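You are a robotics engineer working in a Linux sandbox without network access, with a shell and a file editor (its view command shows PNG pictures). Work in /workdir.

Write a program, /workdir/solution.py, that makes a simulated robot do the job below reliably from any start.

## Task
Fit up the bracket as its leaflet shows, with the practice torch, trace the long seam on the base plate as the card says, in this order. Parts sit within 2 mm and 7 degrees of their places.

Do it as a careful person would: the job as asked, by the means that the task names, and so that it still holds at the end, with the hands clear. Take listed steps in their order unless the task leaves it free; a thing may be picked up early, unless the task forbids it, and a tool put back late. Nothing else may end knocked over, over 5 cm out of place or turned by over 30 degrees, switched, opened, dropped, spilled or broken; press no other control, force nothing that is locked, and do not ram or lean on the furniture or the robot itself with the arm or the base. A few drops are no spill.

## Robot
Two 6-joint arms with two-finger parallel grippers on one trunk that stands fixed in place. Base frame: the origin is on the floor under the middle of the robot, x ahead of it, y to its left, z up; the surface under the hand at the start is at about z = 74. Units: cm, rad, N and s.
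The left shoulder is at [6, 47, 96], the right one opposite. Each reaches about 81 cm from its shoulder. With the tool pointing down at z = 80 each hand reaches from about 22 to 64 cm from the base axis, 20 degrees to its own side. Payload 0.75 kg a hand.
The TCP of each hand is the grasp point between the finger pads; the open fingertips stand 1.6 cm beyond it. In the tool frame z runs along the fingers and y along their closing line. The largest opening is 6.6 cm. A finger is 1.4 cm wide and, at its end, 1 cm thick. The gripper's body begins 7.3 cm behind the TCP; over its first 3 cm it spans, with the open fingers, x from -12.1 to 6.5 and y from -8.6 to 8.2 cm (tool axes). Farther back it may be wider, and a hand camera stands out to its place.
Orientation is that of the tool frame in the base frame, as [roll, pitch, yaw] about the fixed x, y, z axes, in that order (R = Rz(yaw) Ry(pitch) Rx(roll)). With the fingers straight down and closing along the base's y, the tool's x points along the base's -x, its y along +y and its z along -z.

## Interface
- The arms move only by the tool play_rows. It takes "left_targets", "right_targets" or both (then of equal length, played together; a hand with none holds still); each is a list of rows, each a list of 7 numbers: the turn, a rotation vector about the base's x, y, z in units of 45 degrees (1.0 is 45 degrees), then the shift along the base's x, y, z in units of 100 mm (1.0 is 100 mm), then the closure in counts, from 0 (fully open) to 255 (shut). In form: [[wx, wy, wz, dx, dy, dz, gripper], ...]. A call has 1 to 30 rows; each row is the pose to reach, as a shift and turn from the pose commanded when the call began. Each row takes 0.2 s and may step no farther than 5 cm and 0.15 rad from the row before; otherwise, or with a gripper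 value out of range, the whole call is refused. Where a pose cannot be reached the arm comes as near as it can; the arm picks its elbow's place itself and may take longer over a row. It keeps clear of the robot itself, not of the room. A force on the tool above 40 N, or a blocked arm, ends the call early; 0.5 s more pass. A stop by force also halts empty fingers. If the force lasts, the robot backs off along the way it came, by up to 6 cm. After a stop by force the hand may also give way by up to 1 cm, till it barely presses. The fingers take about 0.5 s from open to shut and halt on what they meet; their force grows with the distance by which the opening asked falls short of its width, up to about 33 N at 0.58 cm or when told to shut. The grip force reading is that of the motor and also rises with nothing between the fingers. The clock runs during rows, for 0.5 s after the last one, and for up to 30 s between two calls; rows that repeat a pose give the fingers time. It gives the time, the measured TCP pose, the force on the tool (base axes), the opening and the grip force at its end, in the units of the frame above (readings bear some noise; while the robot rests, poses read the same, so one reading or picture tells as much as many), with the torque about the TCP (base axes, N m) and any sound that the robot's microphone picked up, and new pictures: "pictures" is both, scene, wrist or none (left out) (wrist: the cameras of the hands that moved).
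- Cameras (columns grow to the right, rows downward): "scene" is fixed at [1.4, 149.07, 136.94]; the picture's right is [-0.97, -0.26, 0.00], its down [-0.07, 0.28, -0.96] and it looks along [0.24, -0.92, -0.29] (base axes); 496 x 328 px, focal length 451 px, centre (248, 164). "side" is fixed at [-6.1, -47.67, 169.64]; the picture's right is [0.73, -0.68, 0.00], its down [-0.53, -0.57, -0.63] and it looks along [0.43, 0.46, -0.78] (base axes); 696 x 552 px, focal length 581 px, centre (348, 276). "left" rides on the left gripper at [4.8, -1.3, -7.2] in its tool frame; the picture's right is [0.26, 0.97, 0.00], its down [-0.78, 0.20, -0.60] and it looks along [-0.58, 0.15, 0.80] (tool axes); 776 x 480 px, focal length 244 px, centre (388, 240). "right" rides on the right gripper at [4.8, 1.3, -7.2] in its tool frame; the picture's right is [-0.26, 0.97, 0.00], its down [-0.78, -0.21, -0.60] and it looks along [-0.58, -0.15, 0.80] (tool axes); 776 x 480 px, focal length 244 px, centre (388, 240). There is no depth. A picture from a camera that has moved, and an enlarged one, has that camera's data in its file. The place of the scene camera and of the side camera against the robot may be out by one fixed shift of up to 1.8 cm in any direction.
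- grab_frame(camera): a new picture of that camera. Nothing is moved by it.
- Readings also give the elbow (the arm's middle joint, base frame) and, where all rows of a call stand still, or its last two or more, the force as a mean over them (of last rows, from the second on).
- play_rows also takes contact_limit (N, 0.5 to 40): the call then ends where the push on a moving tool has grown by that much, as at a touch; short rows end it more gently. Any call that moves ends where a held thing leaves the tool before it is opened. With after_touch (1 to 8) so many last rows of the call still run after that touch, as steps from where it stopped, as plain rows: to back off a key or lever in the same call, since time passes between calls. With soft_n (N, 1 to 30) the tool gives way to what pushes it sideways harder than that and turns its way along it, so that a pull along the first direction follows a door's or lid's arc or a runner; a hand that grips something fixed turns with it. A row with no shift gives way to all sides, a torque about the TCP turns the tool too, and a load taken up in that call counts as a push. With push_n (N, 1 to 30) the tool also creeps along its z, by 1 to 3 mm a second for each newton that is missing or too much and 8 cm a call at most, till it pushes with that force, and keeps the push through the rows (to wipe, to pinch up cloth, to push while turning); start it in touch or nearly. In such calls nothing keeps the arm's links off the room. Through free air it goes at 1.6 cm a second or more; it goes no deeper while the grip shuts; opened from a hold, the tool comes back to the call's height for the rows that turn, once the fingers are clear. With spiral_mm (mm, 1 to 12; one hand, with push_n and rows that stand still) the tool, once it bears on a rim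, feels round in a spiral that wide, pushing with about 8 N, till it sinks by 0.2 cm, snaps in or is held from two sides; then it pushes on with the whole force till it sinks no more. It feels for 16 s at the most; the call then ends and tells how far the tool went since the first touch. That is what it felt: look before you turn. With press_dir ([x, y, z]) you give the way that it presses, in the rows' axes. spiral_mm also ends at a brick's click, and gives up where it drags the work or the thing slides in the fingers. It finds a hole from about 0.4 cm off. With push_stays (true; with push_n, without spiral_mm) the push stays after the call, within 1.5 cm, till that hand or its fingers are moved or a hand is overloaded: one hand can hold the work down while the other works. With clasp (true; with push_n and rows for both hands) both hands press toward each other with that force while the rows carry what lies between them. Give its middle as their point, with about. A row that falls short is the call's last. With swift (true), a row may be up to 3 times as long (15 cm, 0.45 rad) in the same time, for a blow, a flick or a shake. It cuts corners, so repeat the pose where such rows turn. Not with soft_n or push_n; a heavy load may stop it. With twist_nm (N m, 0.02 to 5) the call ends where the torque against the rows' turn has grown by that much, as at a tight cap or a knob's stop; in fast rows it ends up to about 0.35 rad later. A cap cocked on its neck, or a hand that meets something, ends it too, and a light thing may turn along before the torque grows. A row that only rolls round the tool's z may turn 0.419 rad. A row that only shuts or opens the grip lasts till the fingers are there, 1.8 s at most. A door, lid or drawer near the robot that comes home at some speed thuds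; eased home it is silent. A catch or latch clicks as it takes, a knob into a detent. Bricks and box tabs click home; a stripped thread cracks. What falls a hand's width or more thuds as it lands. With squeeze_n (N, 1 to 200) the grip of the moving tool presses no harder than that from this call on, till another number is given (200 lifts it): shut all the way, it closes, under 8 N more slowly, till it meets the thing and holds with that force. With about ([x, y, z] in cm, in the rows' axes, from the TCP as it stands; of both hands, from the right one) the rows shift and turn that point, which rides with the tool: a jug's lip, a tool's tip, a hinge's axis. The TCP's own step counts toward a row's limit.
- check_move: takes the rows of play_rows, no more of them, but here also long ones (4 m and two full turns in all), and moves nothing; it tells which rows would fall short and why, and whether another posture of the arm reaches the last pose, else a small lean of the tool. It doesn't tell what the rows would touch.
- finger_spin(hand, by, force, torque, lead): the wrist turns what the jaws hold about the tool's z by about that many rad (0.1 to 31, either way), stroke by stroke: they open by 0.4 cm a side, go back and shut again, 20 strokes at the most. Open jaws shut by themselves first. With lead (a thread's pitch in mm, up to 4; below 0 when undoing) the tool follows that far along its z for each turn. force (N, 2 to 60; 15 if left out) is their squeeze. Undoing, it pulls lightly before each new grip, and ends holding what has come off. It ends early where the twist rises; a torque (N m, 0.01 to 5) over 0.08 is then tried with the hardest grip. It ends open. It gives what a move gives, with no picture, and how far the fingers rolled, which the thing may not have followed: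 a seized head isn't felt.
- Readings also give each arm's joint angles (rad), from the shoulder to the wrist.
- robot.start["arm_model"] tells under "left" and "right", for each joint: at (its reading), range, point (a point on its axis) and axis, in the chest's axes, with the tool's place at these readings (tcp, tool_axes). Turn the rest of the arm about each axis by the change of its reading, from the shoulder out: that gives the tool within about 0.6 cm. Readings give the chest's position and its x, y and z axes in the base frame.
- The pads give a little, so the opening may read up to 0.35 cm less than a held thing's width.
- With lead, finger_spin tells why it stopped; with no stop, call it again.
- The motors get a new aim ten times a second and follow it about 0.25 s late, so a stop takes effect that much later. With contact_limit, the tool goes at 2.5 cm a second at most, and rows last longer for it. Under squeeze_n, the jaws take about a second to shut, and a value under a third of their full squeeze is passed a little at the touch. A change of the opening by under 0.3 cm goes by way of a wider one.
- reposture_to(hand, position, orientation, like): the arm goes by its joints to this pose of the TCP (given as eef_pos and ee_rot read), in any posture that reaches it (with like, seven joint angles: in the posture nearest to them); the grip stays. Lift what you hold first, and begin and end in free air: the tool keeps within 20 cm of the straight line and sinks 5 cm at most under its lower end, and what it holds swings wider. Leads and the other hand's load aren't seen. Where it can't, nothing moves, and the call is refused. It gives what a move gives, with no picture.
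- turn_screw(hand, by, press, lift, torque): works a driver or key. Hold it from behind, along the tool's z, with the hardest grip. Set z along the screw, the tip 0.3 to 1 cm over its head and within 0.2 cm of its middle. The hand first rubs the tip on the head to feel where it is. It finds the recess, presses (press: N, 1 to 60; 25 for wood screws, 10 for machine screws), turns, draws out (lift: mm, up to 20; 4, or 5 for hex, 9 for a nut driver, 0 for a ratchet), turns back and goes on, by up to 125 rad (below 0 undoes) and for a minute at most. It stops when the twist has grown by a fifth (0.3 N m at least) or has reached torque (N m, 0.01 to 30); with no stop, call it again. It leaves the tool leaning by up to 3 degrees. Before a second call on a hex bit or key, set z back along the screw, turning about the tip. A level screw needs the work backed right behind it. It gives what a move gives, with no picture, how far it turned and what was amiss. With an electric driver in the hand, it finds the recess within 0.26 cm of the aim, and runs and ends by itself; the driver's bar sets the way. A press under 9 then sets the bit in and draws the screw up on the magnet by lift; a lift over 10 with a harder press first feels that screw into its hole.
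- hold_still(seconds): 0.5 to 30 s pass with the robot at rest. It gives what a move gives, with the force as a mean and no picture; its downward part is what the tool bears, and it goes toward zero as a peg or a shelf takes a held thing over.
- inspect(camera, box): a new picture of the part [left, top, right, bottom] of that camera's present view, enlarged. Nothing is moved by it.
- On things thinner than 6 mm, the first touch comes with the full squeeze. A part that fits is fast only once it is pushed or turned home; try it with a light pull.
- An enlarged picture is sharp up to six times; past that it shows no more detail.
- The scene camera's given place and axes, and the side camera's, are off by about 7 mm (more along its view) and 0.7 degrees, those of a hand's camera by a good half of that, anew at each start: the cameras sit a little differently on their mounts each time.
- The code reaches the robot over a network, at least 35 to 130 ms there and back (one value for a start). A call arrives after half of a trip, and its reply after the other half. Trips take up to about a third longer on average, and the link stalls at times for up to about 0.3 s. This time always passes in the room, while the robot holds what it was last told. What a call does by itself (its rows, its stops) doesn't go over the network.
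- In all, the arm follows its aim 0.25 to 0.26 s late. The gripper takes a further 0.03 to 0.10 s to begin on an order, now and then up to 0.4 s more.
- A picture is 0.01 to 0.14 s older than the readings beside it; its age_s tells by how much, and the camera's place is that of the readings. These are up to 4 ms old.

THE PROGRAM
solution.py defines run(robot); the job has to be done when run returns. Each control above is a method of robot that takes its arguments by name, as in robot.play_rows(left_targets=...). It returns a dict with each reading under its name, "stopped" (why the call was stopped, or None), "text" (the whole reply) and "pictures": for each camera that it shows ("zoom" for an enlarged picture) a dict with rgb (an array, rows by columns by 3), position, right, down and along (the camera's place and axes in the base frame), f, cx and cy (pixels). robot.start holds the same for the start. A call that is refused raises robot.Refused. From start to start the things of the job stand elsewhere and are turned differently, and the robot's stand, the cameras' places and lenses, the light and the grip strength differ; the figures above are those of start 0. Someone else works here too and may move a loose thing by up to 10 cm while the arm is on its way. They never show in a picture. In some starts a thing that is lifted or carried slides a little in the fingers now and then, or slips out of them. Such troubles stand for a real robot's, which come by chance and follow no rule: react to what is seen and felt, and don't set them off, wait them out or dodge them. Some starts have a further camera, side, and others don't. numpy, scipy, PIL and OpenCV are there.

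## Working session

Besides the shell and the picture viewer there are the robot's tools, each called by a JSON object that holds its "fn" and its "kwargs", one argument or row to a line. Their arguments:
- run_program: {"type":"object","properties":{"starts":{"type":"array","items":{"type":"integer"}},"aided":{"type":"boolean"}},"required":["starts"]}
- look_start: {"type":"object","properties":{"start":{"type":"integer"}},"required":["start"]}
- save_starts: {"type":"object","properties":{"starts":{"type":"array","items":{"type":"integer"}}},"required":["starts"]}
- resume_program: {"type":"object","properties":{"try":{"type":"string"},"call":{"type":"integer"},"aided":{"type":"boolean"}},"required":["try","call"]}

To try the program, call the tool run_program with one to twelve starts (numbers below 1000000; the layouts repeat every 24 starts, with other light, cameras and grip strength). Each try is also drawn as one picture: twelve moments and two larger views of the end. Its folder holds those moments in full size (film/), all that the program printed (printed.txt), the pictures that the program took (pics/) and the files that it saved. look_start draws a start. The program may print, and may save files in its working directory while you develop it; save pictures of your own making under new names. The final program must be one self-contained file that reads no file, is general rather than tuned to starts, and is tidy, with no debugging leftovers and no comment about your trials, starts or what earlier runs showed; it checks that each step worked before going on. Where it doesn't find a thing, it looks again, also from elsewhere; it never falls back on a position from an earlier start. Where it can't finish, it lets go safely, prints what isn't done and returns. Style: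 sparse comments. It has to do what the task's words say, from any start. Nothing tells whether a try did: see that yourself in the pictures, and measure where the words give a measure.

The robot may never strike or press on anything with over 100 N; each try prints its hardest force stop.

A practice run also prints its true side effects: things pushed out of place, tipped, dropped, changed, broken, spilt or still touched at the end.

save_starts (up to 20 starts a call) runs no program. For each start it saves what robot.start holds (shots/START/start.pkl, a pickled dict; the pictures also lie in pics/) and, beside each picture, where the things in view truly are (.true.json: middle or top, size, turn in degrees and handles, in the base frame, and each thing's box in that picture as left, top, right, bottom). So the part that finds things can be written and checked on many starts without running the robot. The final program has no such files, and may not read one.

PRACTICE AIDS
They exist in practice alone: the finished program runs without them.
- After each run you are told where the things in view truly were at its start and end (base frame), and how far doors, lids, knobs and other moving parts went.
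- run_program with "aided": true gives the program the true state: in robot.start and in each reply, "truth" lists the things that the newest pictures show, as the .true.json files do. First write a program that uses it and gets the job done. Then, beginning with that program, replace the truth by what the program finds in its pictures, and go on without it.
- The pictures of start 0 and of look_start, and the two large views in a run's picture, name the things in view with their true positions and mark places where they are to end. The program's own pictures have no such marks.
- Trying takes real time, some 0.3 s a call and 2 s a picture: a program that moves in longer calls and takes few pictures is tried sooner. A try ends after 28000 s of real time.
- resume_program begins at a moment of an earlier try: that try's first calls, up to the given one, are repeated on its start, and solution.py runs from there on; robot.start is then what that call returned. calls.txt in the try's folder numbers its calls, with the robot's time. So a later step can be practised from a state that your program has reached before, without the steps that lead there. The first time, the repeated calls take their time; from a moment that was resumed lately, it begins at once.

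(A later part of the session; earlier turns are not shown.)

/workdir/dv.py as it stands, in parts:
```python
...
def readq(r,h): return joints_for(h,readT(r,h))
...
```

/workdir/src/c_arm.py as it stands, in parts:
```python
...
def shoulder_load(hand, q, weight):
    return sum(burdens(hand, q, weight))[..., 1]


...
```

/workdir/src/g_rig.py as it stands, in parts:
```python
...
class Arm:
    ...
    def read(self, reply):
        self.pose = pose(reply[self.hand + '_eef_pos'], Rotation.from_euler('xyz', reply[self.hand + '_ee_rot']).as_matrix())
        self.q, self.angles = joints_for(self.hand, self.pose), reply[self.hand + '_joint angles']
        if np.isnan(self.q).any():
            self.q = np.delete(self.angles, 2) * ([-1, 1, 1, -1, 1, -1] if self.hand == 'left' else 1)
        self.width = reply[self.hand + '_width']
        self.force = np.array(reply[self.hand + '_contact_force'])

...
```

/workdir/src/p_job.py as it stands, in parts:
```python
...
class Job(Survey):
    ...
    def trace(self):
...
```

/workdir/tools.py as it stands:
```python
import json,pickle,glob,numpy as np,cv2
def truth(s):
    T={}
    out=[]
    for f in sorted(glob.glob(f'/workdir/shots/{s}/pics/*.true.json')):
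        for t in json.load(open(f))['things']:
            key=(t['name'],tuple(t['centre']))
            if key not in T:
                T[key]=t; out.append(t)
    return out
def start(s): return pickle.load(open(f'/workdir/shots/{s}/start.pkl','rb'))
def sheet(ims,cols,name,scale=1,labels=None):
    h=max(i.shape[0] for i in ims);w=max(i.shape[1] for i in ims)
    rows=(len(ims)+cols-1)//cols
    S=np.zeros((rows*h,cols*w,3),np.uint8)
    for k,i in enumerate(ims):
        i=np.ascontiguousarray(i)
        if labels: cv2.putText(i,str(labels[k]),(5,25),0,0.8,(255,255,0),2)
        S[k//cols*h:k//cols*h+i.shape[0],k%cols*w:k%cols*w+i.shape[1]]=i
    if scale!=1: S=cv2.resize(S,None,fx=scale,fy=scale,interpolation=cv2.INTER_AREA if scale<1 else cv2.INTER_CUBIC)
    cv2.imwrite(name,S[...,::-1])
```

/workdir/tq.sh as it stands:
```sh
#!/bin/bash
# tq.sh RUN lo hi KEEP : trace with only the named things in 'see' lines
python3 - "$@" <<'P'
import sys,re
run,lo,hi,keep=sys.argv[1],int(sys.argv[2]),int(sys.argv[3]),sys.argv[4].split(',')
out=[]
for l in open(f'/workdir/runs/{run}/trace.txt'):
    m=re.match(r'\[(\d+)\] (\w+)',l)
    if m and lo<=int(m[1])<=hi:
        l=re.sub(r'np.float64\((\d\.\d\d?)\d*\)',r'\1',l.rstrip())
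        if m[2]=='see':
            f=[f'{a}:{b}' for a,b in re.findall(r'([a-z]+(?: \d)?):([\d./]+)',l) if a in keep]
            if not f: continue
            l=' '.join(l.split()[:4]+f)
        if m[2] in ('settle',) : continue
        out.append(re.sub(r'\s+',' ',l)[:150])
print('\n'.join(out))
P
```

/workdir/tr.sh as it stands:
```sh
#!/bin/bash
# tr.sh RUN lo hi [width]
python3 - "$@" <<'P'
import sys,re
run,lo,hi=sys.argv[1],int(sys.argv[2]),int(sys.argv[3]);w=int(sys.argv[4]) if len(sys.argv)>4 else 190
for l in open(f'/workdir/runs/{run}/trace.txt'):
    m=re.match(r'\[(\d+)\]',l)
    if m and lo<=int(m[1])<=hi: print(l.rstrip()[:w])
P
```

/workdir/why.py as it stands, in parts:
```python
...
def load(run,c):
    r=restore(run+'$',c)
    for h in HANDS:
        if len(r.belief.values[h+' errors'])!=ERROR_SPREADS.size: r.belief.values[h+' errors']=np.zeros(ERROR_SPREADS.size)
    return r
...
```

```bash
cd /workdir; ./tq.sh 035_start114 325 500 torch | grep -v '^\[[0-9]*\] see' | head -120; cat sm.py; cat tt.py
```

```text
[325] slide left miss [ 0.01 -0.04 0.15] F[-4.2 7. 2.3]
[325] sink 0 0.01 [-4.2 7. 2.3]
[326] slide left miss [-0. -0.09 0.22] F[-6.1 9.2 2.6]
[326] sink 0 0.02 [-6.1 9.2 2.6]
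[328] down [0.06 0.04 0.02] 0.036735500685894956 [-6.1 9.2 2.6]
[330] grip left 2.0 -> 2.05 F[-2.1 4.1 1.3]
[331] slide left miss [-0.09 -0.04 -0.04] F[-1.3 2.2 -0.1]
[335] hunt web ['web'] [0.91 0.9 ] [0. 0. 1.]
[335] hunt gusset ['gusset'] [0.8 0.82] [-0.01 0. 1. ]
[335] hunt end ['end'] [0.81 0.76] [ 0. -0. 1.]
[335] seated [ 0. -0. 0.01 0.03 0. 0.01]
[335] STEP seam
[335] plan torch 2.4 pick right w3.0 c0.8 z[ 0. -0.26 -0.97] p[0. 2.02 0.06] (3.9s)
[336] grip right 4.6 -> 4.55 F[ 3.6 1.2 -1.1]
[338] travel left [ 33.61 40. 110.21] tilt 21 q[-0.25 -0.45 1.9 0. 1.35 0. ]
[340] travel right [36.02 -7.68 81.48] tilt 3 q[ 0.91 0.69 1.35 0. 1.16 -0.1 ]
[342] slide right miss [0.09 0.01 0.05] F[ 0.5 0.1 -0.5]
[344] slide right miss [-0.12 -0.16 -0.18] F[-0.3 -1.5 -1. ]
[347] grip right 0.0 -> 3.02 F[-0.5 -0.4 0.6]
[348] slide right miss [0.06 0.17 0.47] F[-0.4 -0.6 -3.3]
[349] plan torch 1.7 finish right w3.0 cinf z[-0. -0.26 -0.97] p[-0.01 2.25 -0.12] (2.9s)
[351] travel right [41.2 9.02 91.21] tilt 74 q[0.78 0.82 1.29 1.7 0.81 0.16]
[353] watch left dist 38 (1.3s)
[357] hunt torch ['torch'] [0.92 0.61] [ 0.27 0.01 -0.96] (8.2s)
[357] hunted torch {'right': 0.37, 'left': 0.54} [0.92, 0.61]
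[357] tip [-3.54 -2.17 3.36]
[358] slide right miss [ 0.08 0.04 -0.12] F[-2.1 -1. -3.1]
[360] tip [-4.07 -0.18 1.6 ]
[361] slide right miss [-0.07 0.04 0.02] F[-0.8 -0.7 -3.4]
[363] tip [-4.7 0.47 0.96]
[371] slide right miss [ 0.03 0.11 -0.13] F[-0.2 -0.1 -2.7]
[379] tip [-5.86 1.87 1.93]
[383] tip [-1.47 1.37 0.45]
[387] tip [1.43 1.52 0.83]
[391] tip [5.29 1.36 0.37]
[394] tip [6.3 1.33 0.45]
[395] slide right miss [ 0.18 -0.01 -0.32] F[ 3.5 5.8 -2.8]
[395] misses [1.71 0.15 0.55 0.07 0.15]
[396] STOP stopped in row 7 (right hand): the arm was blocked; the commanded pose is now the measured one
[398] hunt torch ['torch'] [0.85 0.6 ] [ 0.36 0.01 -0.93] (11.4s)
[398] hunted torch {'right': 0.30, 'left': 0.33} [0.85, 0.60]
[398] tip [ 6.12 -1.97 0.66]
[403] slide right miss [0.11 0.05 0.2 ] F[ 1.6 1.4 -3.6]
[405] tip [-3.69 0.01 2.08]
[406] slide right miss [0.13 0.05 0.01] F[ 1.4 0.8 -4. ]
[408] tip [-4.64 0.74 0.93]
[411] slide right miss [-0.12 -0.02 0.36] F[-1.5 -0.4 -2.6]
[419] tip [-5.26 0.93 0.58]
[423] tip [-1.72 1.28 0.34]
[427] tip [1.74 1.2 0.33]
[431] tip [5.03 1.37 0.31]
[434] tip [6.3 1.27 0.38]
[436] slide right miss [ 0.07 0.09 -0.4 ] F[ 3.4 4.7 -2.1]
[436] misses [0.5 0.08 0.16 0.02 0.11]
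[437] STOP stopped in row 11 (right hand): the arm was blocked; the commanded pose is now the measured one
[439] hunt torch ['torch'] [0.81 0.71] [ 0.53 0.01 -0.85] (8.9s)
[439] hunted torch {'right': 0.29, 'left': 0.24} [0.81, 0.70]
[439] tip [ 6.19 -2.26 0.37]
[444] slide right miss [ 0.11 -0.08 0.17] F[-2.1 -2.1 -3.2]
[446] tip [-3.98 -0.19 1.93]
[447] slide right miss [0.03 0.08 0.24] F[-2.6 -2.2 -2.1]
[449] tip [-4.71 0.65 1.31]
[455] slide right miss [-0.1 0.01 -0.18] F[ 4.1 3.6 -2.7]
[463] tip [-6.21 2.05 2.55]
[467] tip [-1.64 1.49 0.71]
[471] tip [1.78 1.37 0.47]
[475] tip [4.85 1.51 0.99]
[478] tip [6.47 1.24 0.26]
[480] slide right miss [0.07 0.23 0.12] F[ 3.6 4.8 -3.3]
[480] misses [2.36 0.43 0.17 0.7 0.11]
[483] hunt web ['web'] [0.29] [0. 0. 1.]
[483] hunt web ['web'] [0.82] [0. 0.26 0.97]
[483] hunt gusset ['gusset'] [0.22] [0. 0. 1.]
[483] hunt gusset ['gusset'] [0.88] [-0.22 -0. 0.98]
[483] hunt end ['end'] [0.37] [0. 0. 1.]
[483] hunt end ['end'] [0.88] [ 0.24 -0. 0.97]
[486] travel right [35.85 -7.71 80.83] tilt 21 q[ 0.91 0.95 0.91 0. 1.65 -0.1 ]
[487] watch left dist 39
[489] hunt torch ['torch'] [0.69 0.81] [ 0.63 0. -0.78] (7.5s)
[489] hunted torch {'right': 0.59, 'left': 0.42} [0.69, 0.81]
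[490] slide right miss [0.03 0.09 0.32] F[ 2. 1.8 -3.9]
[492] slide right miss [-0. -0.06 -0.08] F[-0.9 -1.5 -0.3]
[492] sink 0 0.11 [-0.9 -1.5 -0.3]
[493] slide right miss [-0.03 -0.08 0.19] F[ 4.1 4.8 10. ]
[493] sink 0 -0.01 [ 4.1 4.8 10. ]
[495] grip right 4.6 -> 4.68 F[-3.2 -3.9 -0.7]
[496] slide right miss [0.1 0.14 0.66] F[ 0.8 -1.2 1.4]
[498] STEP web
[499] grip left 4.3 -> 4.33 F[-1.8 0.6 0.5]
import sys,glob,re
for d in sorted(glob.glob(f'/workdir/runs/{sys.argv[1]}*')):
    out=[];last=None
    for l in open(d+'/trace.txt'):
        m=re.match(r'\[(\d+)\] (STEP|DROP|shoved|TROUBLE|missing|cpu|SOUND|STOP|misses|bead|hunted|hunt|plan|Traceback)(.*)',l)
        if re.match(r'\w*(Error|Refused)',l): out.append(l.strip()[:120])
        if not m: continue
        c,k,t=m.groups();t=t.strip()
        if k=='missing': t='' if t=='[] []' else 'miss'+re.sub(r"['\[\] ]",'',t)
        elif k=='STEP': t=f'|{c} {t}'
        elif k=='SOUND': t=t[7:]
        elif k=='plan': w=t.replace('pin ','pin').split();t=w[2]+w[3][0].upper() if w[2] in('pass','lay') else ''
        elif k=='TROUBLE': t=f'!{c} '+t[:75]
        elif k in ("STOP","DROP","shoved"): t=k
        elif k=='hunt': t='hunt:'+t.split()[0] if t.split()[0] in ('left','right') and 'None' not in t else ''
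        elif k=='hunted': t='' if t.endswith('None') else 'slid'
        elif k=='misses': t='tip'+max(re.findall(r'[\d.]+',t),key=float)
        elif k=='bead': t='bead'+'/'.join(x[:4] for x in t.split())
        else: t=k+t
        if t and t!=last: out.append(t);last=t
    s=' '.join(out);print(d.split('_')[-1],s if len(s)<520 else s[:450]+' ... '+s[-60:])
import sys,pickle
L=pickle.load(open(f'/workdir/runs/{sys.argv[1]}/log.pkl','rb'));last=None
for c in range(int(sys.argv[3]),min(int(sys.argv[4])+1,len(L))):
    v=[(t['centre'],t['yaw'],t.get('tilt')) for t in L[c][2].get('truth',[]) or [] if sys.argv[2] in t['name']]
    if v and v!=last: print(c,v);last=v
```

```bash
cd /workdir; ./tr.sh 035_start114 357 397 200; cat ov.py; cat bead.py
```

```text
[357] see right x3.2 jig:0.83/0.02 base:0.93/0.02 web:0.77/0.02 gusset:0.79/0.02 torch:0.38/0.00 pin 1:0.93/0.02
[357] see left x5.2 jig:0.88/0.04 base:0.77/0.04 web:0.83/0.04 end:0.84/0.04 gusset:0.78/0.04 torch:0.55/0.22 pin 0:0.87/0.04
[357] hunt torch ['torch'] [0.92 0.61] [ 0.27  0.01 -0.96] (8.2s)
[357] hunted torch {'right': np.float64(0.3784413762960726), 'left': np.float64(0.5467220343724938)} [np.float64(0.9242968127126528), np.float64(0.6119741242883601)]
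[357] tip [-3.54 -2.17  3.36]
[358] slide right miss [ 0.08  0.04 -0.12] F[-2.1 -1.  -3.1]
[360] see right x3.3 jig:0.83/0.04 base:0.91/0.04 web:0.87/0.04 gusset:0.81/0.03 torch:0.64/0.07 pin 1:0.85/0.03
[360] see left x5.3 jig:0.90/0.05 base:0.79/0.05 web:0.77/0.05 end:0.85/0.05 gusset:0.69/0.04 torch:0.87/0.02 pin 1:0.94/0.03
[360] tip [-4.07 -0.18  1.6 ]
[361] slide right miss [-0.07  0.04  0.02] F[-0.8 -0.7 -3.4]
[363] see right x3.3 jig:0.85/0.01 base:0.91/0.01 web:0.78/0.01 gusset:0.84/0.02 torch:0.64/0.04 pin 1:0.78/0.03
[363] see left x5.3 jig:0.90/0.01 base:0.85/0.01 web:0.76/0.01 end:0.88/0.01 gusset:0.73/0.01 torch:0.85/0.04 pin 1:0.95/0.01
[363] tip [-4.7   0.47  0.96]
[369] settle right left 1.327
[371] slide right miss [ 0.03  0.11 -0.13] F[-0.2 -0.1 -2.7]
[377] settle right left 2.025
[379] see right x3.2 jig:0.65/0.16 board:0.74/0.09 base:0.81/0.16 web:0.33/0.15 gusset:0.19/0.15 torch:0.65/0.04
[379] see left x4.9 jig:0.59/0.14 base:0.64/0.13 web:0.21/0.13 end:0.61/0.15 gusset:0.26/0.10 torch:0.86/0.14 pin 1:0.78/0.08
[379] tip [-5.86  1.87  1.93]
[383] see right x3.2 jig:0.71/0.14 base:0.63/0.11 web:0.57/0.11 gusset:0.22/0.11 torch:0.63/0.06
[383] see left x5.5 jig:0.51/0.02 base:0.66/0.02 web:0.21/0.02 end:0.79/0.03 gusset:0.14/0.01 torch:0.84/0.10 pin 0:0.82/0.04 pin 1:0.92/0.01
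[383] tip [-1.47  1.37  0.45]
[387] see right x3.2 jig:0.74/0.23 base:0.81/0.22 web:0.20/0.23 end:0.80/0.22 torch:0.62/0.04
[387] see left x5.6 jig:0.62/0.02 base:0.65/0.02 web:0.21/0.01 end:0.75/0.03 gusset:0.14/0.01 torch:0.81/0.07 pin 0:0.89/0.04
[387] tip [1.43 1.52 0.83]
[391] see right x3.2 jig:0.58/0.08 base:0.72/0.07 web:0.21/0.07 end:0.79/0.06 torch:0.62/0.05 pin 0:0.69/0.06
[391] see left x6.0 jig:0.70/0.01 base:0.81/0.00 web:0.10/0.00 end:0.74/0.01 torch:0.82/0.05 pin 0:0.86/0.01
[391] tip [5.29 1.36 0.37]
[394] see right x3.3 jig:0.63/0.13 base:0.61/0.14 web:0.21/0.14 end:0.83/0.14 torch:0.64/0.02 pin 0:0.76/0.14
[394] see left x6.0 jig:0.67/0.02 base:0.81/0.02 web:0.11/0.02 end:0.75/0.02 torch:0.79/0.14 pin 0:0.85/0.02
[394] tip [6.3  1.33 0.45]
[395] slide right miss [ 0.18 -0.01 -0.32] F[ 3.5  5.8 -2.8]
[395] misses [1.71 0.15 0.55 0.07 0.15]
[396] STOP stopped in row 7 (right hand): the arm was blocked; the commanded pose is now the measured one
import sys,glob
from tools import *
d=glob.glob(f'/workdir/runs/{sys.argv[1]}*')[0];lo,hi=int(sys.argv[2]),int(sys.argv[3])
fs=[f for f in sorted(glob.glob(d+'/o*.jpg')) if lo<=int(f.split('/')[-1][1:5])<=hi and (len(sys.argv)<6 or sys.argv[5] in f)]
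ims=[cv2.imread(f)[...,::-1] for f in fs][:20]
cols=min(len(ims),2 if len(ims)<=4 else 3 if len(ims)<=9 else 4)
sheet(ims,cols,'/tmp/a.png',float(sys.argv[4]) if len(sys.argv)>4 else min(1,1800/776/cols));print(len(fs))
import sys
from dv import *
for run in sys.argv[1:]:
    r=restore(run+'$',10**6); L=r.log; S=pickle.load(open(f'runs/{run}/states.pkl','rb'))
    xs=np.arange(-5.5,6.9,0.1);out=[]
    for i in range(len(L)-1,max(len(L)-110,0),-1):
        n,kw,rep=L[i]
        if n!='inspect' or i+1 not in S: continue
        s=S[i+1] if L[i+1][0] in('inspect','grab_frame') else S.get(i)
        if s is None: continue
        r.belief.__dict__.update(s['belief']);r.belief.P=r.belief.P.astype(float);r.things=s['things']
        for h in HANDS: r.arms[h].__dict__.update(s['arms'][h])
        if 'base' not in r.things: continue
        P=logged_picture(r,i);T=r.where('base',P.camera+' camera')
        pts=apply(T,np.c_[xs,0*xs+1.2,0*xs+0.45]);vis=P.shows(pts)
        for n,b in r.screens(P.camera): vis&=~hidden(pts,*b)
        if vis.mean()<0.9 or P.f/pts[:,2].mean()<15: continue
        y=cv2.remap(tint_of(P.blurred(1),YELLOW),P.pixels(pts)[None].astype('f4'),None,cv2.INTER_LINEAR)[0]
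        on=xs[y>0.5]
        if len(on): out.append(f"{i}:{on[0]:.1f}..{on[-1]:.1f} gaps {int(round((on[-1]-on[0])*10))+1-len(on)}")
        if len(out)==2: break
    print(run,out)
```

```bash
cd /workdir; cat dv.py; cat src/c_arm.py | sed -n 1,123p; python3 - <<'P'
import pickle,numpy as np
np.set_printoptions(precision=3,suppress=True,linewidth=200)
L=pickle.load(open('runs/035_start114/log.pkl','rb'))
for c in range(360,381):
    n,kw,rep=L[c]
    if n=='play_rows':
        rows=np.array(kw['right_targets'])
        print(c,len(rows),rows[-1][:6],rep['right_eef_pos'],rep['right_joint angles'],rep['right_contact_force'])
P
```

```text
import glob,os
from tools import *
np.set_printoptions(precision=2,suppress=True,linewidth=170)
def source(upto='z'): return ''.join(open(f).read() for f in sorted(glob.glob('/workdir/src/[a-w]_*.py')) if os.path.basename(f)[0]<=upto)
for _f in sorted(glob.glob('/workdir/src/[a-w]_*.py')): exec(compile(open(_f).read(),_f,'exec'))
def draw(picture,items,blockers=[],im=None):
    im=picture.rgb.copy() if im is None else im
    for shape,T,col in items:
        m=edges_in_view(picture,shape,T,[b for b in blockers if b[1] is not T],1500)
        for u in picture.pixels(apply(T,m[:,:3])): cv2.circle(im,tuple(int(round(a*16)) for a in u),10,col,-1,cv2.LINE_AA,4)
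    return im
def readT(r,h): return pose(r[h+'_eef_pos'],Rotation.from_euler('xyz',r[h+'_ee_rot']).as_matrix())
def readq(r,h): return joints_for(h,readT(r,h))
class Fake: pass
def restore(run,call,cls=None):
    d=glob.glob(f'/workdir/runs/{run}*'.replace('$*',''))[0];L=pickle.load(open(d+'/log.pkl','rb'));S=pickle.load(open(d+'/states.pkl','rb'))
    f=Fake();f.start=dict(L[0][2]);f.start['pictures']={k:{**v,'rgb':cv2.imdecode(v['rgb'],1)} for k,v in f.start['pictures'].items()}
    r=(cls or globals().get('Job') or Hands)(f);s=S[max(k for k in S if k<=call)]
    r.belief.__dict__.update(s['belief']);r.belief.P=r.belief.P.astype(float);r.things=s['things']
    for h in HANDS: r.arms[h].__dict__.update(s['arms'][h])
    r.__dict__.update(s.get('rest',{}));r.placed={n:Seat(*v) for n,v in r.placed.items()}
    r.log=L
    return r
def logged_picture(r,call):
    n,kw,rep=r.log[call];v=list(rep['pictures'].values())[0]
    return Picture(kw['camera'],{**v,'rgb':cv2.imdecode(v['rgb'],1)})


# ---------------------------------------------------------------- the arms

SHOULDER = {'left': np.array([6, 47, 96.0]), 'right': np.array([6, -47, 96.0])}
LINKS = np.array([[0, 0, 0], [5.95, 0, 30], [0, 0, 20], [0, 0, 10], [0, 0, 10.47], [0, 0, 9.51]])
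AXES = (2, 1, 1, 2, 1, 2)
LOW = np.array([-2.0, -1.2, 0.42, -2.8, 0.12, -3.0])
HIGH = np.array([2.0, 1.2, 2.9, 2.8, 2.15, 3.0])
MASSES = np.array([0, 0.8, 0.32, 0.41, 0.12, 0.7])
FRICTION = np.array([0.0028, 0.007, 0.0015, 0.003, 0.0025, 0.003])
FRICTION_PER_LOAD = np.array([0, 0.0018, 0.0014, 0, 0, 0])
SAG = np.array([0, 0.0033, 0.0021, 0.011, 0, 0])
SAG_PER_LOAD = np.array([0, 0.0058, 0.0025, 0.016, 0.016, 0])
MOST_LIFT = 10.8
WOBBLE = np.array([0.004, 0.08])
# Spreads of the joints' offsets, of their give under load, and of twists of the arm's stand and of the hand.
ERROR_SPREADS = np.array([[0.02, 0.007, 0.007, 0.05, 0.035, 0.055], [0, 0.0006, 0.0006, 0.003, 0.003, 0.003],
                          [0.007, 0.007, 0.005, 1.3, 1.3, 0.4], [0.005, 0.005, 0.005, 0.12, 0.08, 0.12]])
USUAL_POSTURES = np.array([[0.6, 0.7, 1.1, 0, 1.3, 0.6], [0.7, 0.1, 1.7, 0, 1.3, 0.7]])


def other(hand):
    return HANDS[hand == 'left']


def spin(axis, angles):
    R = np.zeros(np.shape(angles) + (3, 3))
    i, j = (axis + 1) % 3, (axis + 2) % 3
    R[..., axis, axis] = 1
    R[..., i, i] = R[..., j, j] = np.cos(angles)
    R[..., j, i] = np.sin(angles)
    R[..., i, j] = -np.sin(angles)
    return R


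def chain(hand, q):
    """For joint angles (..., 6): the tool's pose, and each joint's place and axis."""
    q = np.asarray(q, float)
    R, p = np.eye(3), np.broadcast_to(SHOULDER[hand], q.shape[:-1] + (3,))
    places, axes = [], []
    for j, axis in enumerate(AXES):
        R = R @ spin(axis, q[..., j])
        places.append(p)
        axes.append(R[..., axis])
        p = p + R @ LINKS[j]
    return pose(p, R), np.stack(places, -2), np.stack(axes, -2)


def tool_at(hand, q):
    return chain(hand, q)[0]


def joints_for(hand, T):
    """Joint angles for tool poses (..., 4, 4); NaN where the arm is too short."""
    upper, fore, crook = norm(LINKS[1]), 30.0, np.arctan2(LINKS[1, 0], LINKS[1, 2])
    w = T[..., :3, 3] - T[..., :3, 2] * LINKS[4:, 2].sum() - SHOULDER[hand]
    cos = ((w ** 2).sum(-1) - upper ** 2 - fore ** 2) / (2 * upper * fore)
    bend = np.arccos(np.where(abs(cos) <= 1, cos, np.nan))
    waist = np.arctan2(w[..., 1], w[..., 0])
    lean = np.arctan2(norm(w[..., :2], axis=-1), w[..., 2]) - np.arctan2(fore * np.sin(bend), upper + fore * cos)
    M = np.swapaxes(spin(2, waist) @ spin(1, lean + bend), -1, -2) @ T[..., :3, :3]
    return np.stack([waist, lean - crook, bend + crook, np.arctan2(M[..., 1, 2], M[..., 0, 2]),
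                     np.arccos(np.clip(M[..., 2, 2], -1, 1)), np.arctan2(M[..., 2, 1], -M[..., 2, 0])], -1)


def leeway(q):
    """How far the joints stay from their limits and from the stretched postures; below 0 out of reach."""
    return np.nan_to_num(np.minimum(q - LOW, HIGH - q).min(-1), nan=-1)


def gravity(T, places, axes):
    """The torque (N m) that the arm's weight puts on each joint."""
    centres = np.concatenate([(places[..., 1:, :] + places[..., :-1, :]) / 2, apply(T, [[-1.2, 0, -9.5]])], -2)
    beyond = np.triu(np.ones((6, 6))) * MASSES
    moments = beyond @ centres - beyond.sum(1)[:, None] * places
    return (axes * np.cross(moments, -0.0981 * EZ)).sum(-1)


def tool_error(hand, q, errors):
    """The twist from the tool as read to the true tool, for error parameters (..., 24) of unit spread."""
    T, places, axes = chain(hand, q)
    offset, give, stand, mount = np.moveaxis(errors.reshape(errors.shape[:-1] + (4, 6)) * ERROR_SPREADS, -2, 0)
    slip = offset + give * (gravity(T, places, axes) - [0, 7, 3.3, 0, 0, 0])
    turn = (slip[..., None] * axes).sum(-2) + stand[..., :3]
    shift = (slip[..., None] * np.cross(axes, T[..., None, :3, 3] - places)).sum(-2) + stand[..., 3:]
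    own = np.stack([turn, shift], -2) @ T[..., :3, :3]
    return own.reshape(own.shape[:-2] + (6,)) + mount


def burdens(hand, q, weight):
    """The torques of the arm's own weight, and of a weight in its hand."""
    T, places, axes = chain(hand, q)
    return gravity(T, places, axes), weight / 100 * (axes * np.cross(EZ, T[..., None, :3, 3] - places)).sum(-1)


def shoulder_load(hand, q, weight):
    return sum(burdens(hand, q, weight))[..., 1]


def joint_lag(hand, q, way, weight):
    """How far the command leads a joint that comes to rest after turning that way."""
    own, load = burdens(hand, q, weight)
    return way * (FRICTION + FRICTION_PER_LOAD * abs(own + load)) - SAG * own - SAG_PER_LOAD * load


def jacobian(hand, q, point):
    """How the joints turn the tool and shift that point of it."""
    T, places, axes = chain(hand, q)
    return np.c_[axes, np.cross(axes, apply(T, point) - places)].T


def sparing(hand, start, path, weight):
    """The path, with the tool pitching instead wherever the shoulder would have to lift too much."""
    path, before, angles = path.copy(), start[1], np.linspace(-0.4, 0.4, 321)
    for q in path:
        if q[1] < before and shoulder_load(hand, q, weight) > MOST_LIFT + 0.3:
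            T, _, axes = chain(hand, q)
            options = joints_for(hand, T @ pose(1.5 * EZ) @ spun(axes[1] @ T[:3, :3], angles) @ pose(-1.5 * EZ))
            cost = abs(options - q).max(1) + 40 * (before - options[:, 1]).clip(0)
            q[:] = options[np.where(leeway(options) > -0.1, cost, np.inf).argmin()] if leeway(q) > -0.1 else q
        before = q[1]
    return path
361 8 [ 0.001 -0.002  0.002  0.079  0.048 -0.068] [44.32, 9.51, 89.06] [0.757, 0.951, 0.0, 1.121, 1.677, 0.84, 0.197] [-0.8, -0.7, -3.4]
364 4 [-0.004 -0.002 -0.002  0.03   0.016 -0.026] [44.79, 9.69, 88.72] [0.754, 0.972, 0.0, 1.086, 1.656, 0.836, 0.22] [-1.8, -1.9, -3.9]
365 4 [ 0.052 -0.054 -0.    -0.006 -0.004 -0.005] [44.57, 9.65, 88.79] [0.756, 0.972, 0.0, 1.115, 1.738, 0.848, 0.105] [-1.6, -1.1, -3.2]
366 6 [ 0.016 -0.019 -0.005  0.005 -0.007  0.   ] [44.59, 9.46, 88.55] [0.754, 0.972, 0.0, 1.133, 1.77, 0.85, 0.052] [0.3, 2.0, -4.1]
367 7 [ 0.009 -0.01  -0.004  0.004  0.     0.009] [44.67, 9.53, 88.7] [0.754, 0.972, 0.0, 1.134, 1.78, 0.85, 0.037] [-1.2, -0.7, -3.0]
368 8 [ 0.016 -0.015 -0.002 -0.001 -0.002  0.001] [44.53, 9.43, 88.51] [0.756, 0.97, 0.0, 1.148, 1.805, 0.853, 0.003] [-0.7, -1.0, -3.9]
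369 8 [ 0.007 -0.008 -0.004  0.009 -0.001  0.012] [44.65, 9.46, 88.76] [0.754, 0.97, 0.0, 1.145, 1.813, 0.857, 0.002] [-2.6, -1.5, -3.7]
370 15 [-0.074  0.079  0.006  0.022  0.016 -0.168] [44.9, 9.78, 88.72] [0.754, 0.983, 0.0, 1.096, 1.73, 0.843, 0.119] [-6.1, -3.5, -1.6]
371 14 [-0.02   0.021  0.009  0.004  0.016  0.146] [44.96, 9.88, 88.36] [0.754, 0.991, 0.0, 1.065, 1.655, 0.836, 0.209] [-0.2, -0.1, -2.7]
372 4 [ 0.056 -0.051 -0.002 -0.004 -0.006 -0.001] [44.86, 9.82, 88.47] [0.754, 0.99, 0.0, 1.094, 1.738, 0.848, 0.112] [-2.9, -1.7, -2.9]
373 6 [ 0.019 -0.026 -0.004  0.005 -0.008  0.001] [44.73, 9.79, 88.52] [0.756, 0.99, 0.0, 1.108, 1.777, 0.857, 0.052] [-1.5, -0.1, -3.7]
374 8 [ 0.018 -0.024 -0.007  0.011 -0.009  0.   ] [44.71, 9.78, 88.56] [0.756, 0.99, 0.0, 1.115, 1.794, 0.86, 0.026] [-2.5, -1.1, -3.5]
375 8 [ 0.013 -0.021 -0.007  0.012 -0.009 -0.002] [44.65, 9.82, 88.54] [0.757, 0.988, 0.0, 1.122, 1.819, 0.86, -0.012] [-4.8, -0.7, -2.7]
376 9 [ 0.017 -0.02  -0.008  0.014 -0.014 -0.001] [44.72, 9.78, 88.78] [0.757, 0.99, 0.0, 1.126, 1.843, 0.869, -0.04] [-4.6, -1.5, -2.4]
377 10 [ 0.014 -0.015 -0.011  0.015 -0.015 -0.009] [44.5, 9.7, 88.37] [0.759, 0.988, 0.0, 1.15, 1.878, 0.873, -0.106] [-4.7, 0.0, -3.0]
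380 11 [-0.207  0.155 -0.079 -0.004  0.045  0.166] [45.23, 9.77, 88.91] [0.773, 0.93, 0.0, 1.122, 1.618, 0.726, 0.272] [3.6, 5.5, -6.2]
```

```bash
cd /workdir; python3 - <<'P'
from dv import *
np.set_printoptions(precision=3,suppress=True,linewidth=200)
L=pickle.load(open('runs/035_start114/log.pkl','rb'))
for c in range(380,404):
    n,kw,rep=L[c]
    if n=='play_rows':
        rows=np.array(kw['right_targets']); q=readq(rep,'right')
        print(c,len(rows),rows[-1][:6],rep['right_eef_pos'],q,rep['right_contact_force'],shoulder_load('right',q,3.4).round(2))
        if c==396: print(rows[:12,:6]); print(rep['text'])
    else: print(c,n)
P
python3 ov.py 035_start114 394 398
```

```text
380 11 [-0.207  0.155 -0.079 -0.004  0.045  0.166] [45.23, 9.77, 88.91] [0.773 0.929 1.124 1.62  0.725 0.272] [3.6, 5.5, -6.2] 11.45
381 10 [-0.09   0.011 -0.093  0.001  0.026 -0.026] [45.33, 9.92, 88.41] [0.8   0.9   1.144 1.524 0.61  0.396] [1.4, 3.4, -4.5] 11.43
382 inspect
383 inspect
384 11 [-0.08  -0.002 -0.102  0.047  0.05   0.055] [45.69, 10.29, 88.54] [0.827 0.882 1.126 1.359 0.511 0.593] [-1.0, 0.5, -5.5] 11.48
385 11 [-0.128  0.031 -0.104  0.024  0.002 -0.282] [46.04, 10.49, 88.14] [0.857 0.876 1.105 1.124 0.422 0.846] [-2.7, -1.7, -3.0] 11.53
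386 inspect
387 inspect
388 11 [-0.128  0.022 -0.106  0.037 -0.01  -0.23 ] [46.48, 10.34, 86.96] [0.884 0.89  1.069 0.759 0.377 1.228] [-2.7, -1.9, -1.6] 11.6
389 11 [-0.104  0.005 -0.102  0.058 -0.012 -0.072] [47.23, 9.98, 86.2] [0.904 0.911 1.011 0.367 0.402 1.641] [-4.4, -5.0, -2.5] 11.69
390 inspect
391 inspect
392 11 [-0.048 -0.011 -0.078  0.071 -0.011  0.117] [47.79, 9.95, 85.69] [0.919 0.944 0.936 0.146 0.468 1.873] [4.2, 5.4, -2.1] 11.81
393 inspect
394 inspect
395 24 [-0.111  0.085 -0.001 -0.273  0.142  0.276] [45.17, 11.41, 88.08] [0.973 0.963 0.766 0.038 0.725 2.016] [3.5, 5.8, -2.8] 11.91
396 15 [ 0.502 -0.09   0.372 -0.271 -0.159  0.366] [44.06, 10.36, 84.86] [0.953 0.887 1.075 0.282 0.407 1.719] [-3.5, -6.3, -3.2] 11.49
[[ 0.069 -0.046  0.005 -0.012  0.012  0.079]
 [ 0.137 -0.093  0.007 -0.033  0.005  0.162]
 [ 0.164 -0.093  0.028 -0.027 -0.024  0.183]
 [ 0.191 -0.093  0.055 -0.053 -0.031  0.204]
 [ 0.219 -0.093  0.083 -0.078 -0.04   0.223]
 [ 0.246 -0.093  0.111 -0.102 -0.049  0.241]
 [ 0.274 -0.093  0.139 -0.125 -0.059  0.258]
 [ 0.302 -0.093  0.168 -0.146 -0.07   0.275]
 [ 0.33  -0.093  0.196 -0.167 -0.081  0.29 ]
 [ 0.358 -0.092  0.225 -0.187 -0.093  0.305]
 [ 0.385 -0.088  0.258 -0.214 -0.104  0.315]
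 [ 0.414 -0.088  0.287 -0.231 -0.117  0.329]]
clock: 778.7
left_eef_pos: [48.82, 12.78, 106.36]
left_ee_rot: [2.759, -0.182, 0.482]
left_contact_force: [-0.2, 0.4, -0.3]
left_ft_torque: [-0.02, 0.0, 0.02]
left_width: 2.05
left_grasp_force: 0.0
left_joint angles: [0.675, 0.384, 0.0, 1.086, -0.003, 1.25, -2.019]
left_elbow: [18.98, 36.5, 121.45]
right_eef_pos: [44.06, 10.36, 84.86]
right_ee_rot: [2.419, -0.36, 2.299]
right_contact_force: [-3.5, -6.3, -3.2]
right_ft_torque: [0.02, -0.04, -0.05]
right_width: 3.02
right_grasp_force: 30.8
right_joint angles: [0.953, 0.887, 0.0, 1.075, 0.283, 0.407, 1.717]
right_elbow: [21.87, -24.76, 110.18]
right joints allow a turn about the tool's z of: [1.222, -4.712]
chest position: [0.0, -0.0, 96.0]
chest axes: [[1.0, 0.0, 0.0], [0.0, 1.0, 0.0], [0.0, 0.0, 1.0]]
stops so far: 1
stopped in row 7 (right hand): the arm was blocked; the commanded pose is now the measured one
397 inspect
398 inspect
399 reposture_to
400 21 [ 0.058  0.146  0.174 -0.001 -0.028  0.027] [44.13, 10.35, 86.9] [0.889 0.89  1.013 0.653 0.568 1.357] [-3.9, -4.2, -1.8] 11.55
401 21 [ 0.176  0.092  0.151 -0.029 -0.059  0.209] [44.02, 9.94, 88.33] [0.825 0.897 1.02  1.008 0.687 1.01 ] [1.5, 2.5, -1.4] 11.5
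402 21 [ 0.365 -0.149  0.139 -0.006 -0.04  -0.003] [44.01, 9.49, 89.13] [0.775 0.907 1.158 1.607 0.761 0.297] [-4.3, -2.1, -1.5] 11.32
403 20 [ 0.18  -0.012  0.144 -0.021 -0.034  0.258] [43.79, 9.14, 90.11] [0.739 0.967 1.096 1.687 0.944 0.206] [1.6, 1.4, -3.6] 11.38
4
```

View /tmp/a.png

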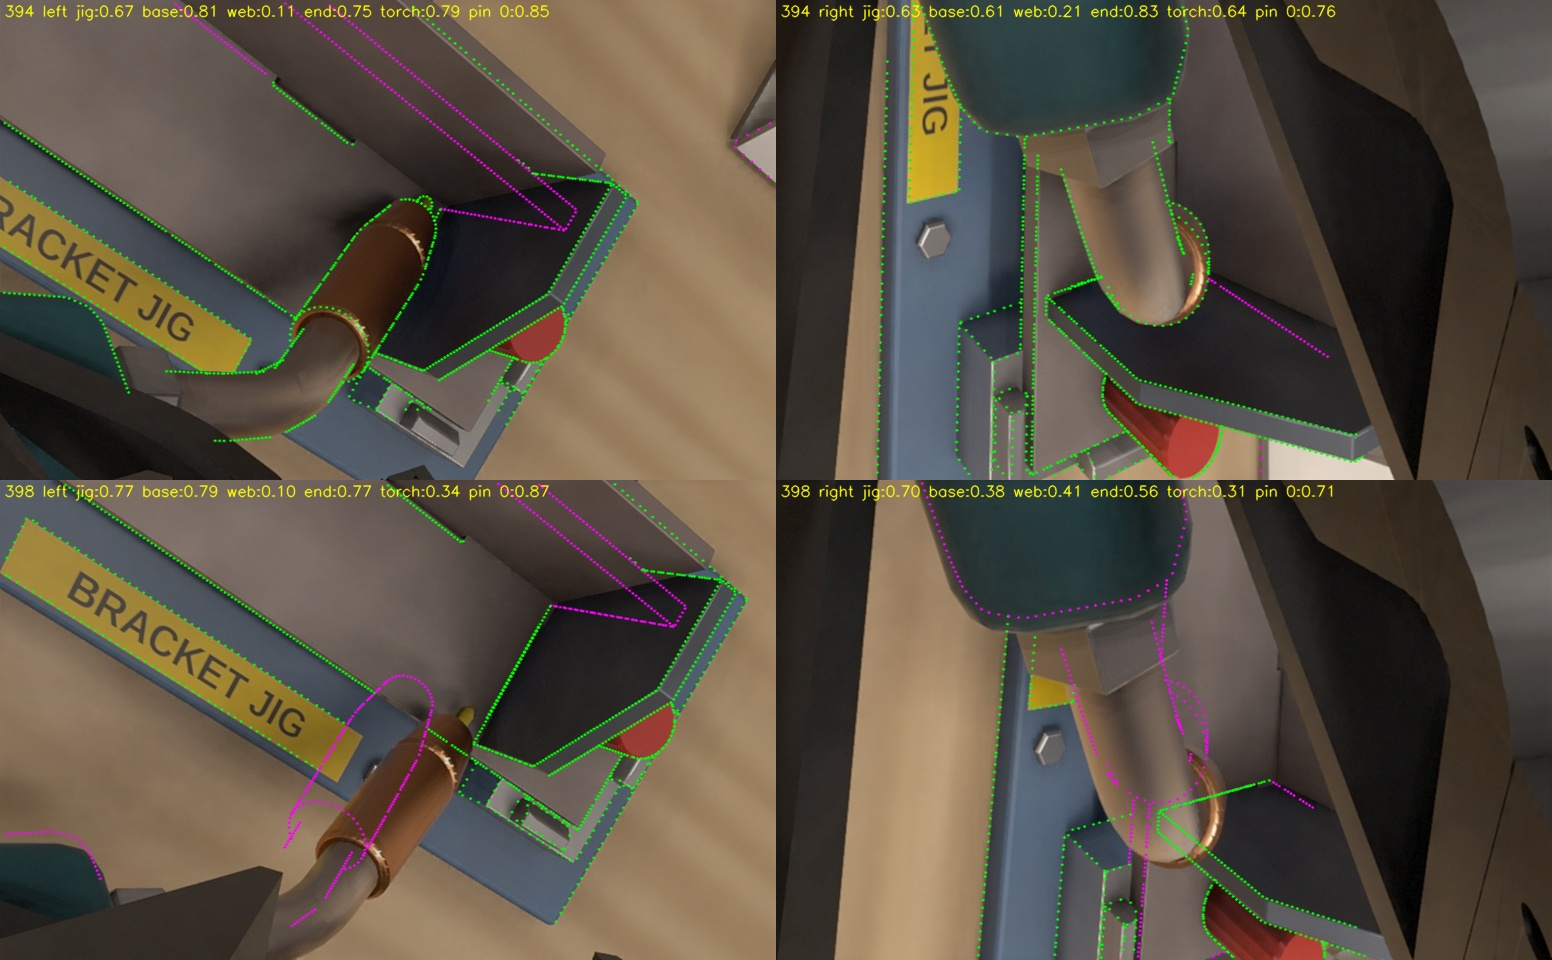

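```bash
cd /workdir; cat > /tmp/loads.py <<'P'
import sys,re
sys.path.insert(0,'/workdir')
from dv import *
for d in sorted(glob.glob('/workdir/runs/03[345]*')):
    t=open(d+'/trace.txt').read()
    tips=[int(m) for m in re.findall(r'\[(\d+)\] tip',t)]
    if not tips: continue
    L=pickle.load(open(d+'/log.pkl','rb'))
    m=re.findall(r'\[(\d+)\] misses (.*)',t)
    if not m: continue
    h=re.findall(r'plan torch [\d.]+ finish (\w+)',t[:t.index(' misses')])[-1]
    cs=[c for c in tips if c<=int(m[0][0])][-5:]
    qs=[]
    for c in cs:
        while 'left_eef_pos' not in L[c][2] or L[c][0] in('inspect','grab_frame'): c-=1
        qs.append(readq(L[c][2],h))
    qs=np.array(qs)
    print(d[-12:],h[0],shoulder_load(h,qs,3.4).round(1),qs[:,1].round(2),m[0][1],len(m))
P
python3 /tmp/loads.py
```

```text
033_start100 r [8.2 8.2 8.2 8.4 8.5] [0.57 0.54 0.56 0.6  0.63] [0.33 0.3  0.31 0.26 0.26] 1
033_start102 r [6.6 6.6 6.9 7.5 7.7] [0.29 0.31 0.39 0.52 0.57] [0.27 0.22 0.27 0.32 0.34] 1
033_start103 r [8.5 8.2 8.1 8.1 8.2] [0.78 0.67 0.58 0.53 0.52] [0.32 0.35 0.36 0.34 0.34] 1
033_start104 r [7.4 7.5 7.7 8.1 8.2] [0.35 0.35 0.4  0.49 0.53] [0.32 0.28 0.32 0.3  0.32] 1
033_start106 r [8.1 8.  8.2 8.5 8.6] [0.48 0.47 0.5  0.56 0.6 ] [0.3  0.35 0.34 0.34 0.24] 1
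/033_start20 r [9.1 8.8 8.7 8.8 8.8] [0.58 0.5  0.46 0.48 0.5 ] [0.27 0.3  0.37 0.21 0.25] 1
/033_start96 r [9.2 8.9 8.7 8.8 8.8] [0.63 0.55 0.52 0.52 0.54] [0.23 0.42 0.25 0.31 0.19] 1
/033_start98 r [8.7 8.8 9.  9.4 9.6] [0.52 0.51 0.56 0.65 0.7 ] [0.34 0.29 0.26 0.29 0.3 ] 1
034_start101 r [9.7 9.2 8.9 8.7 8.7] [0.85 0.7  0.59 0.51 0.49] [0.29 0.28 0.32 0.24 0.18] 1
034_start105 l [10.9 10.7 10.7 10.9 11.1] [0.72 0.68 0.74 0.87 0.95] [0.32 0.33 0.27 0.27 0.25] 1
034_start107 r [6.7 6.6 6.9 7.5 7.7] [0.23 0.22 0.29 0.41 0.46] [0.16 0.32 0.3  0.29 0.36] 1
034_start108 r [7.4 7.5 7.7 8.1 8.3] [0.36 0.36 0.4  0.49 0.53] [0.23 0.23 0.27 0.32 0.36] 1
034_start109 r [7.4 7.4 7.6 8.1 8.2] [0.35 0.35 0.39 0.48 0.52] [0.27 0.18 0.34 0.3  0.42] 1
034_start110 r [10.3 10.2 10.3 10.5 10.6] [0.8  0.72 0.69 0.72 0.74] [0.33 0.33 0.36 0.32 0.3 ] 1
034_start111 r [7.9 8.1 8.7 9.4 9.6] [0.31 0.35 0.45 0.61 0.67] [0.21 0.35 0.32 0.27 0.24] 1
/034_start97 r [10.3 10.2 10.  10.1 10.1] [1.   0.91 0.85 0.83 0.84] [0.28 0.27 0.34 0.38 0.42] 1
/034_start99 r [8.4 7.9 7.6 7.4 7.4] [0.81 0.65 0.49 0.38 0.36] [0.31 0.27 0.34 0.33 0.36] 1
035_start110 r [10.4 10.2 10.3 10.5 10.6] [0.8  0.73 0.7  0.72 0.74] [0.33 0.24 0.26 0.24 0.2 ] 1
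035_start112 r [7.7 7.6 7.8 8.2 8.3] [0.38 0.37 0.4  0.49 0.52] [0.23 0.29 0.25 0.23 0.41] 1
035_start113 r [8.8 8.9 9.1 9.5 9.7] [0.5  0.49 0.52 0.59 0.62] [0.32 0.34 0.24 0.18 0.39] 1
035_start114 r [11.4 11.4 11.5 11.7 11.8] [0.99 0.9  0.88 0.91 0.94] [1.71 0.15 0.55 0.07 0.15] 4
035_start117 r [7.9 7.6 7.4 7.4 7.5] [0.45 0.38 0.34 0.34 0.35] [0.25 0.3  0.23 0.28 0.19] 1
035_start118 r [6.7 6.8 7.1 7.6 7.8] [0.29 0.32 0.4  0.53 0.59] [0.31 0.22 0.32 0.32 0.25] 1
035_start120 r [9.  8.7 8.7 8.8 8.9] [0.52 0.46 0.45 0.49 0.52] [0.23 0.39 0.27 0.24 0.32] 1
035_start121 r [10.3  9.9  9.7  9.6  9.6] [1.   0.86 0.75 0.69 0.68] [0.23 0.32 0.36 0.27 0.23] 1
```

```bash
cd /workdir; python3 sm.py 035_start115; ./tq.sh 035_start115 100 345 web | grep -v '^\[[0-9]*\] see' | grep -E 'plan|STEP|TROUBLE|SOUND|shove' | head -60;  ./tq.sh 035_start115 318 345 web; python3 tt.py 035_start115 web 300 345
```

```text
start115 misstorch,base,pin1 misspin1 |89 base |134 pin 0 snap |178 pin 1 passR passL snap |321 web passL thud STOP !338 Lost('web') missweb |366 web !366 Trouble('no way to move the web') |379 web !379 Trouble('no way to move the web') |389 web !389 Trouble('no way to move the web') |399 web !399 Trouble('no way to move the web') |409 web shoved !421 Lost('web') |434 web STOP !444 Lost('web') |457 web passR STOP !470 Lost('web') |482 web passL STOP !496 Lost('web') |508 web STOP !518 Lost('web') cpu429
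[105] plan base 1.2 finish right w5.8 cinf z[-0.26 0.01 -0.97] p[0.32 0. 0.82]
[134] STEP pin 0
[134] plan pin 0 1.5 pick right w1.8 c1.2 z[-0.5 0. -0.87] p[0.31 0. 2.24] (4.8s)
[134] plan pin 0 1.2 pick right w1.8 c1.2 z[-0.26 0. -0.97] p[0.01 0. 2.38] (5.6s)
[134] plan pin 1 inf finish left w1.8 c1.6 z[1. 0. 0.] p[-0.9 0. 0.65] (2.7s)
[134] plan pin 1 inf finish left w1.8 c1.6 z[1. 0. 0.] p[-0.9 0. 0.65] (3.1s)
[134] plan pin 0 1.2 pick right w1.8 c1.2 z[-0.26 0. -0.97] p[0.01 0. 2.38] (5.2s)
[148] plan pin 0 0.2 finish right w1.6 cinf z[-0.29 -0. -0.96] p[0.08 0.02 2.22] (1.6s)
[171] SOUND heard: snap
[178] STEP pin 1
[178] plan pin 1 inf finish left w1.8 c1.6 z[1. 0. 0.] p[-0.9 0. 0.65] (2.5s)
[178] plan pin 1 inf finish left w1.8 c1.6 z[1. 0. 0.] p[-0.9 0. 0.65] (2.2s)
[178] plan web 8.4 pick left w0.5 c1.7 z[ 0.71 0. -0.71] p[-2.58 0. 5.48] (5.2s)
[178] plan web 8.4 pick left w0.5 c1.7 z[ 0.71 0. -0.71] p[-2.58 0. 5.48] (4.8s)
[192] plan web 5.5 pass right w6.0 c3.1 z[-0.26 0.97 0. ] p[ 0.31 -1.15 3. ] (4.1s)
[213] plan web 0.7 finish right w6.0 cinf z[-0.25 0.97 0. ] p[ 0.22 -1.09 3.01] (3.5s)
[229] plan pin 1 14.6 pick left w1.8 c2.3 z[-0.71 0. 0.71] p[1.14 0. 0.36] (31.3s)
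[247] plan pin 1 9.3 pass right w4.4 c2.6 z[ 0.97 -0.26 0. ] p[-0.57 0.15 0.2 ] (29.5s)
[268] plan pin 1 4.6 pass left w1.8 c1.5 z[-0.71 0. -0.71] p[0.78 0. 2.28] (1.9s)
[289] plan pin 1 0.8 finish left w1.6 cinf z[-0.72 0. -0.7 ] p[0.88 0.01 2.28] (1.0s)
[314] SOUND heard: snap
[321] STEP web
[321] plan web 14.4 pick right w6.0 c5.2 z[-0.26 0.97 0. ] p[ 0.44 -1.66 3. ] (4.0s)
[337] plan web 7.6 pass left w0.5 c1.7 z[0.5 0. 0.87] p[-2.92 0. 0.84] (3.8s)
[338] SOUND heard: thud
[338] TROUBLE Lost('web')
[318] grip left 3.2 -> 3.25 F[-3.3 2.3 0.8]
[319] slide left miss [ 0.21 -0.03 0.09] F[ 3.3 -2. -0.9]
[321] seated [ 0. 0.01 -0.02 -0.01 0.06 0.08]
[321] STEP web
[321] plan web 14.4 pick right w6.0 c5.2 z[-0.26 0.97 0. ] p[ 0.44 -1.66 3. ] (4.0s)
[322] grip right 6.6 -> 6.38 F[ 0.1 0.2 -0.7]
[324] travel left [ 33.69 40.07 110.22] tilt 20 q[-0.25 -0.45 1.9 0. 1.35 0. ]
[326] travel right [ 33.7 -11.22 79.81] tilt 15 q[ 0.99 0.65 1.53 -0.23 1.12 -0.96]
[327] see right x1.4 web:0.58/0.07
[328] slide right miss [0.09 0.12 0.03] F[ 1.9 2. -1.2]
[329] see right x1.2 web:0.55/0.04
[330] slide right miss [ 0.16 -0.09 0.15] F[0.3 1. 0. ]
[333] slide right miss [-0.05 -0. -0.05] F[-0.1 -1.4 -1. ]
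[334] grip right 0.0 -> 5.97 F[-0.1 -0.8 -0.1]
[335] slide right miss [-0.03 0. 0.09] F[ 0.1 0.9 -4.1]
[336] see right x1.0 web:0.70/0.03
[337] hunt web ['web'] [0.66] [ 0. 1. -0.]
[337] plan web 7.6 pass left w0.5 c1.7 z[0.5 0. 0.87] p[-2.92 0. 0.84] (3.8s)
[338] SOUND heard: thud
[338] STOP stopped in row 21 (right hand): the held thing left the tool; the commanded pose is now the measured one
[338] TROUBLE Lost('web')
[339] grip left 6.6 -> 6.62 F[-0.3 0.7 -1.2]
[340] travel left [ 23.78 8.41 113.66] tilt 24 q[-1.25 0.03 1.33 0.26 1.48 -0.49]
[341] grip right 6.6 -> 6.61 F[ 0. -1.1 0.5]
[342] travel left [ 33.6 39.89 110.2 ] tilt 20 q[-0.25 -0.45 1.9 0. 1.35 0. ]
[345] travel right [ 24.41 -17.9 114.24] tilt 21 q[ 1.16 -0.18 1.54 -0.27 1.58 0.65]
300 [([34.7, -12.3, 74.2], 120.0, 90)]
334 [([34.7, -12.4, 74.3], 120.0, 90)]
335 [([34.6, -12.4, 77.3], 120.0, 90)]
337 [([34.7, -12.4, 77.3], 120.0, 90)]
338 [([34.7, -2.1, 74.9], 156.0, 102)]
```

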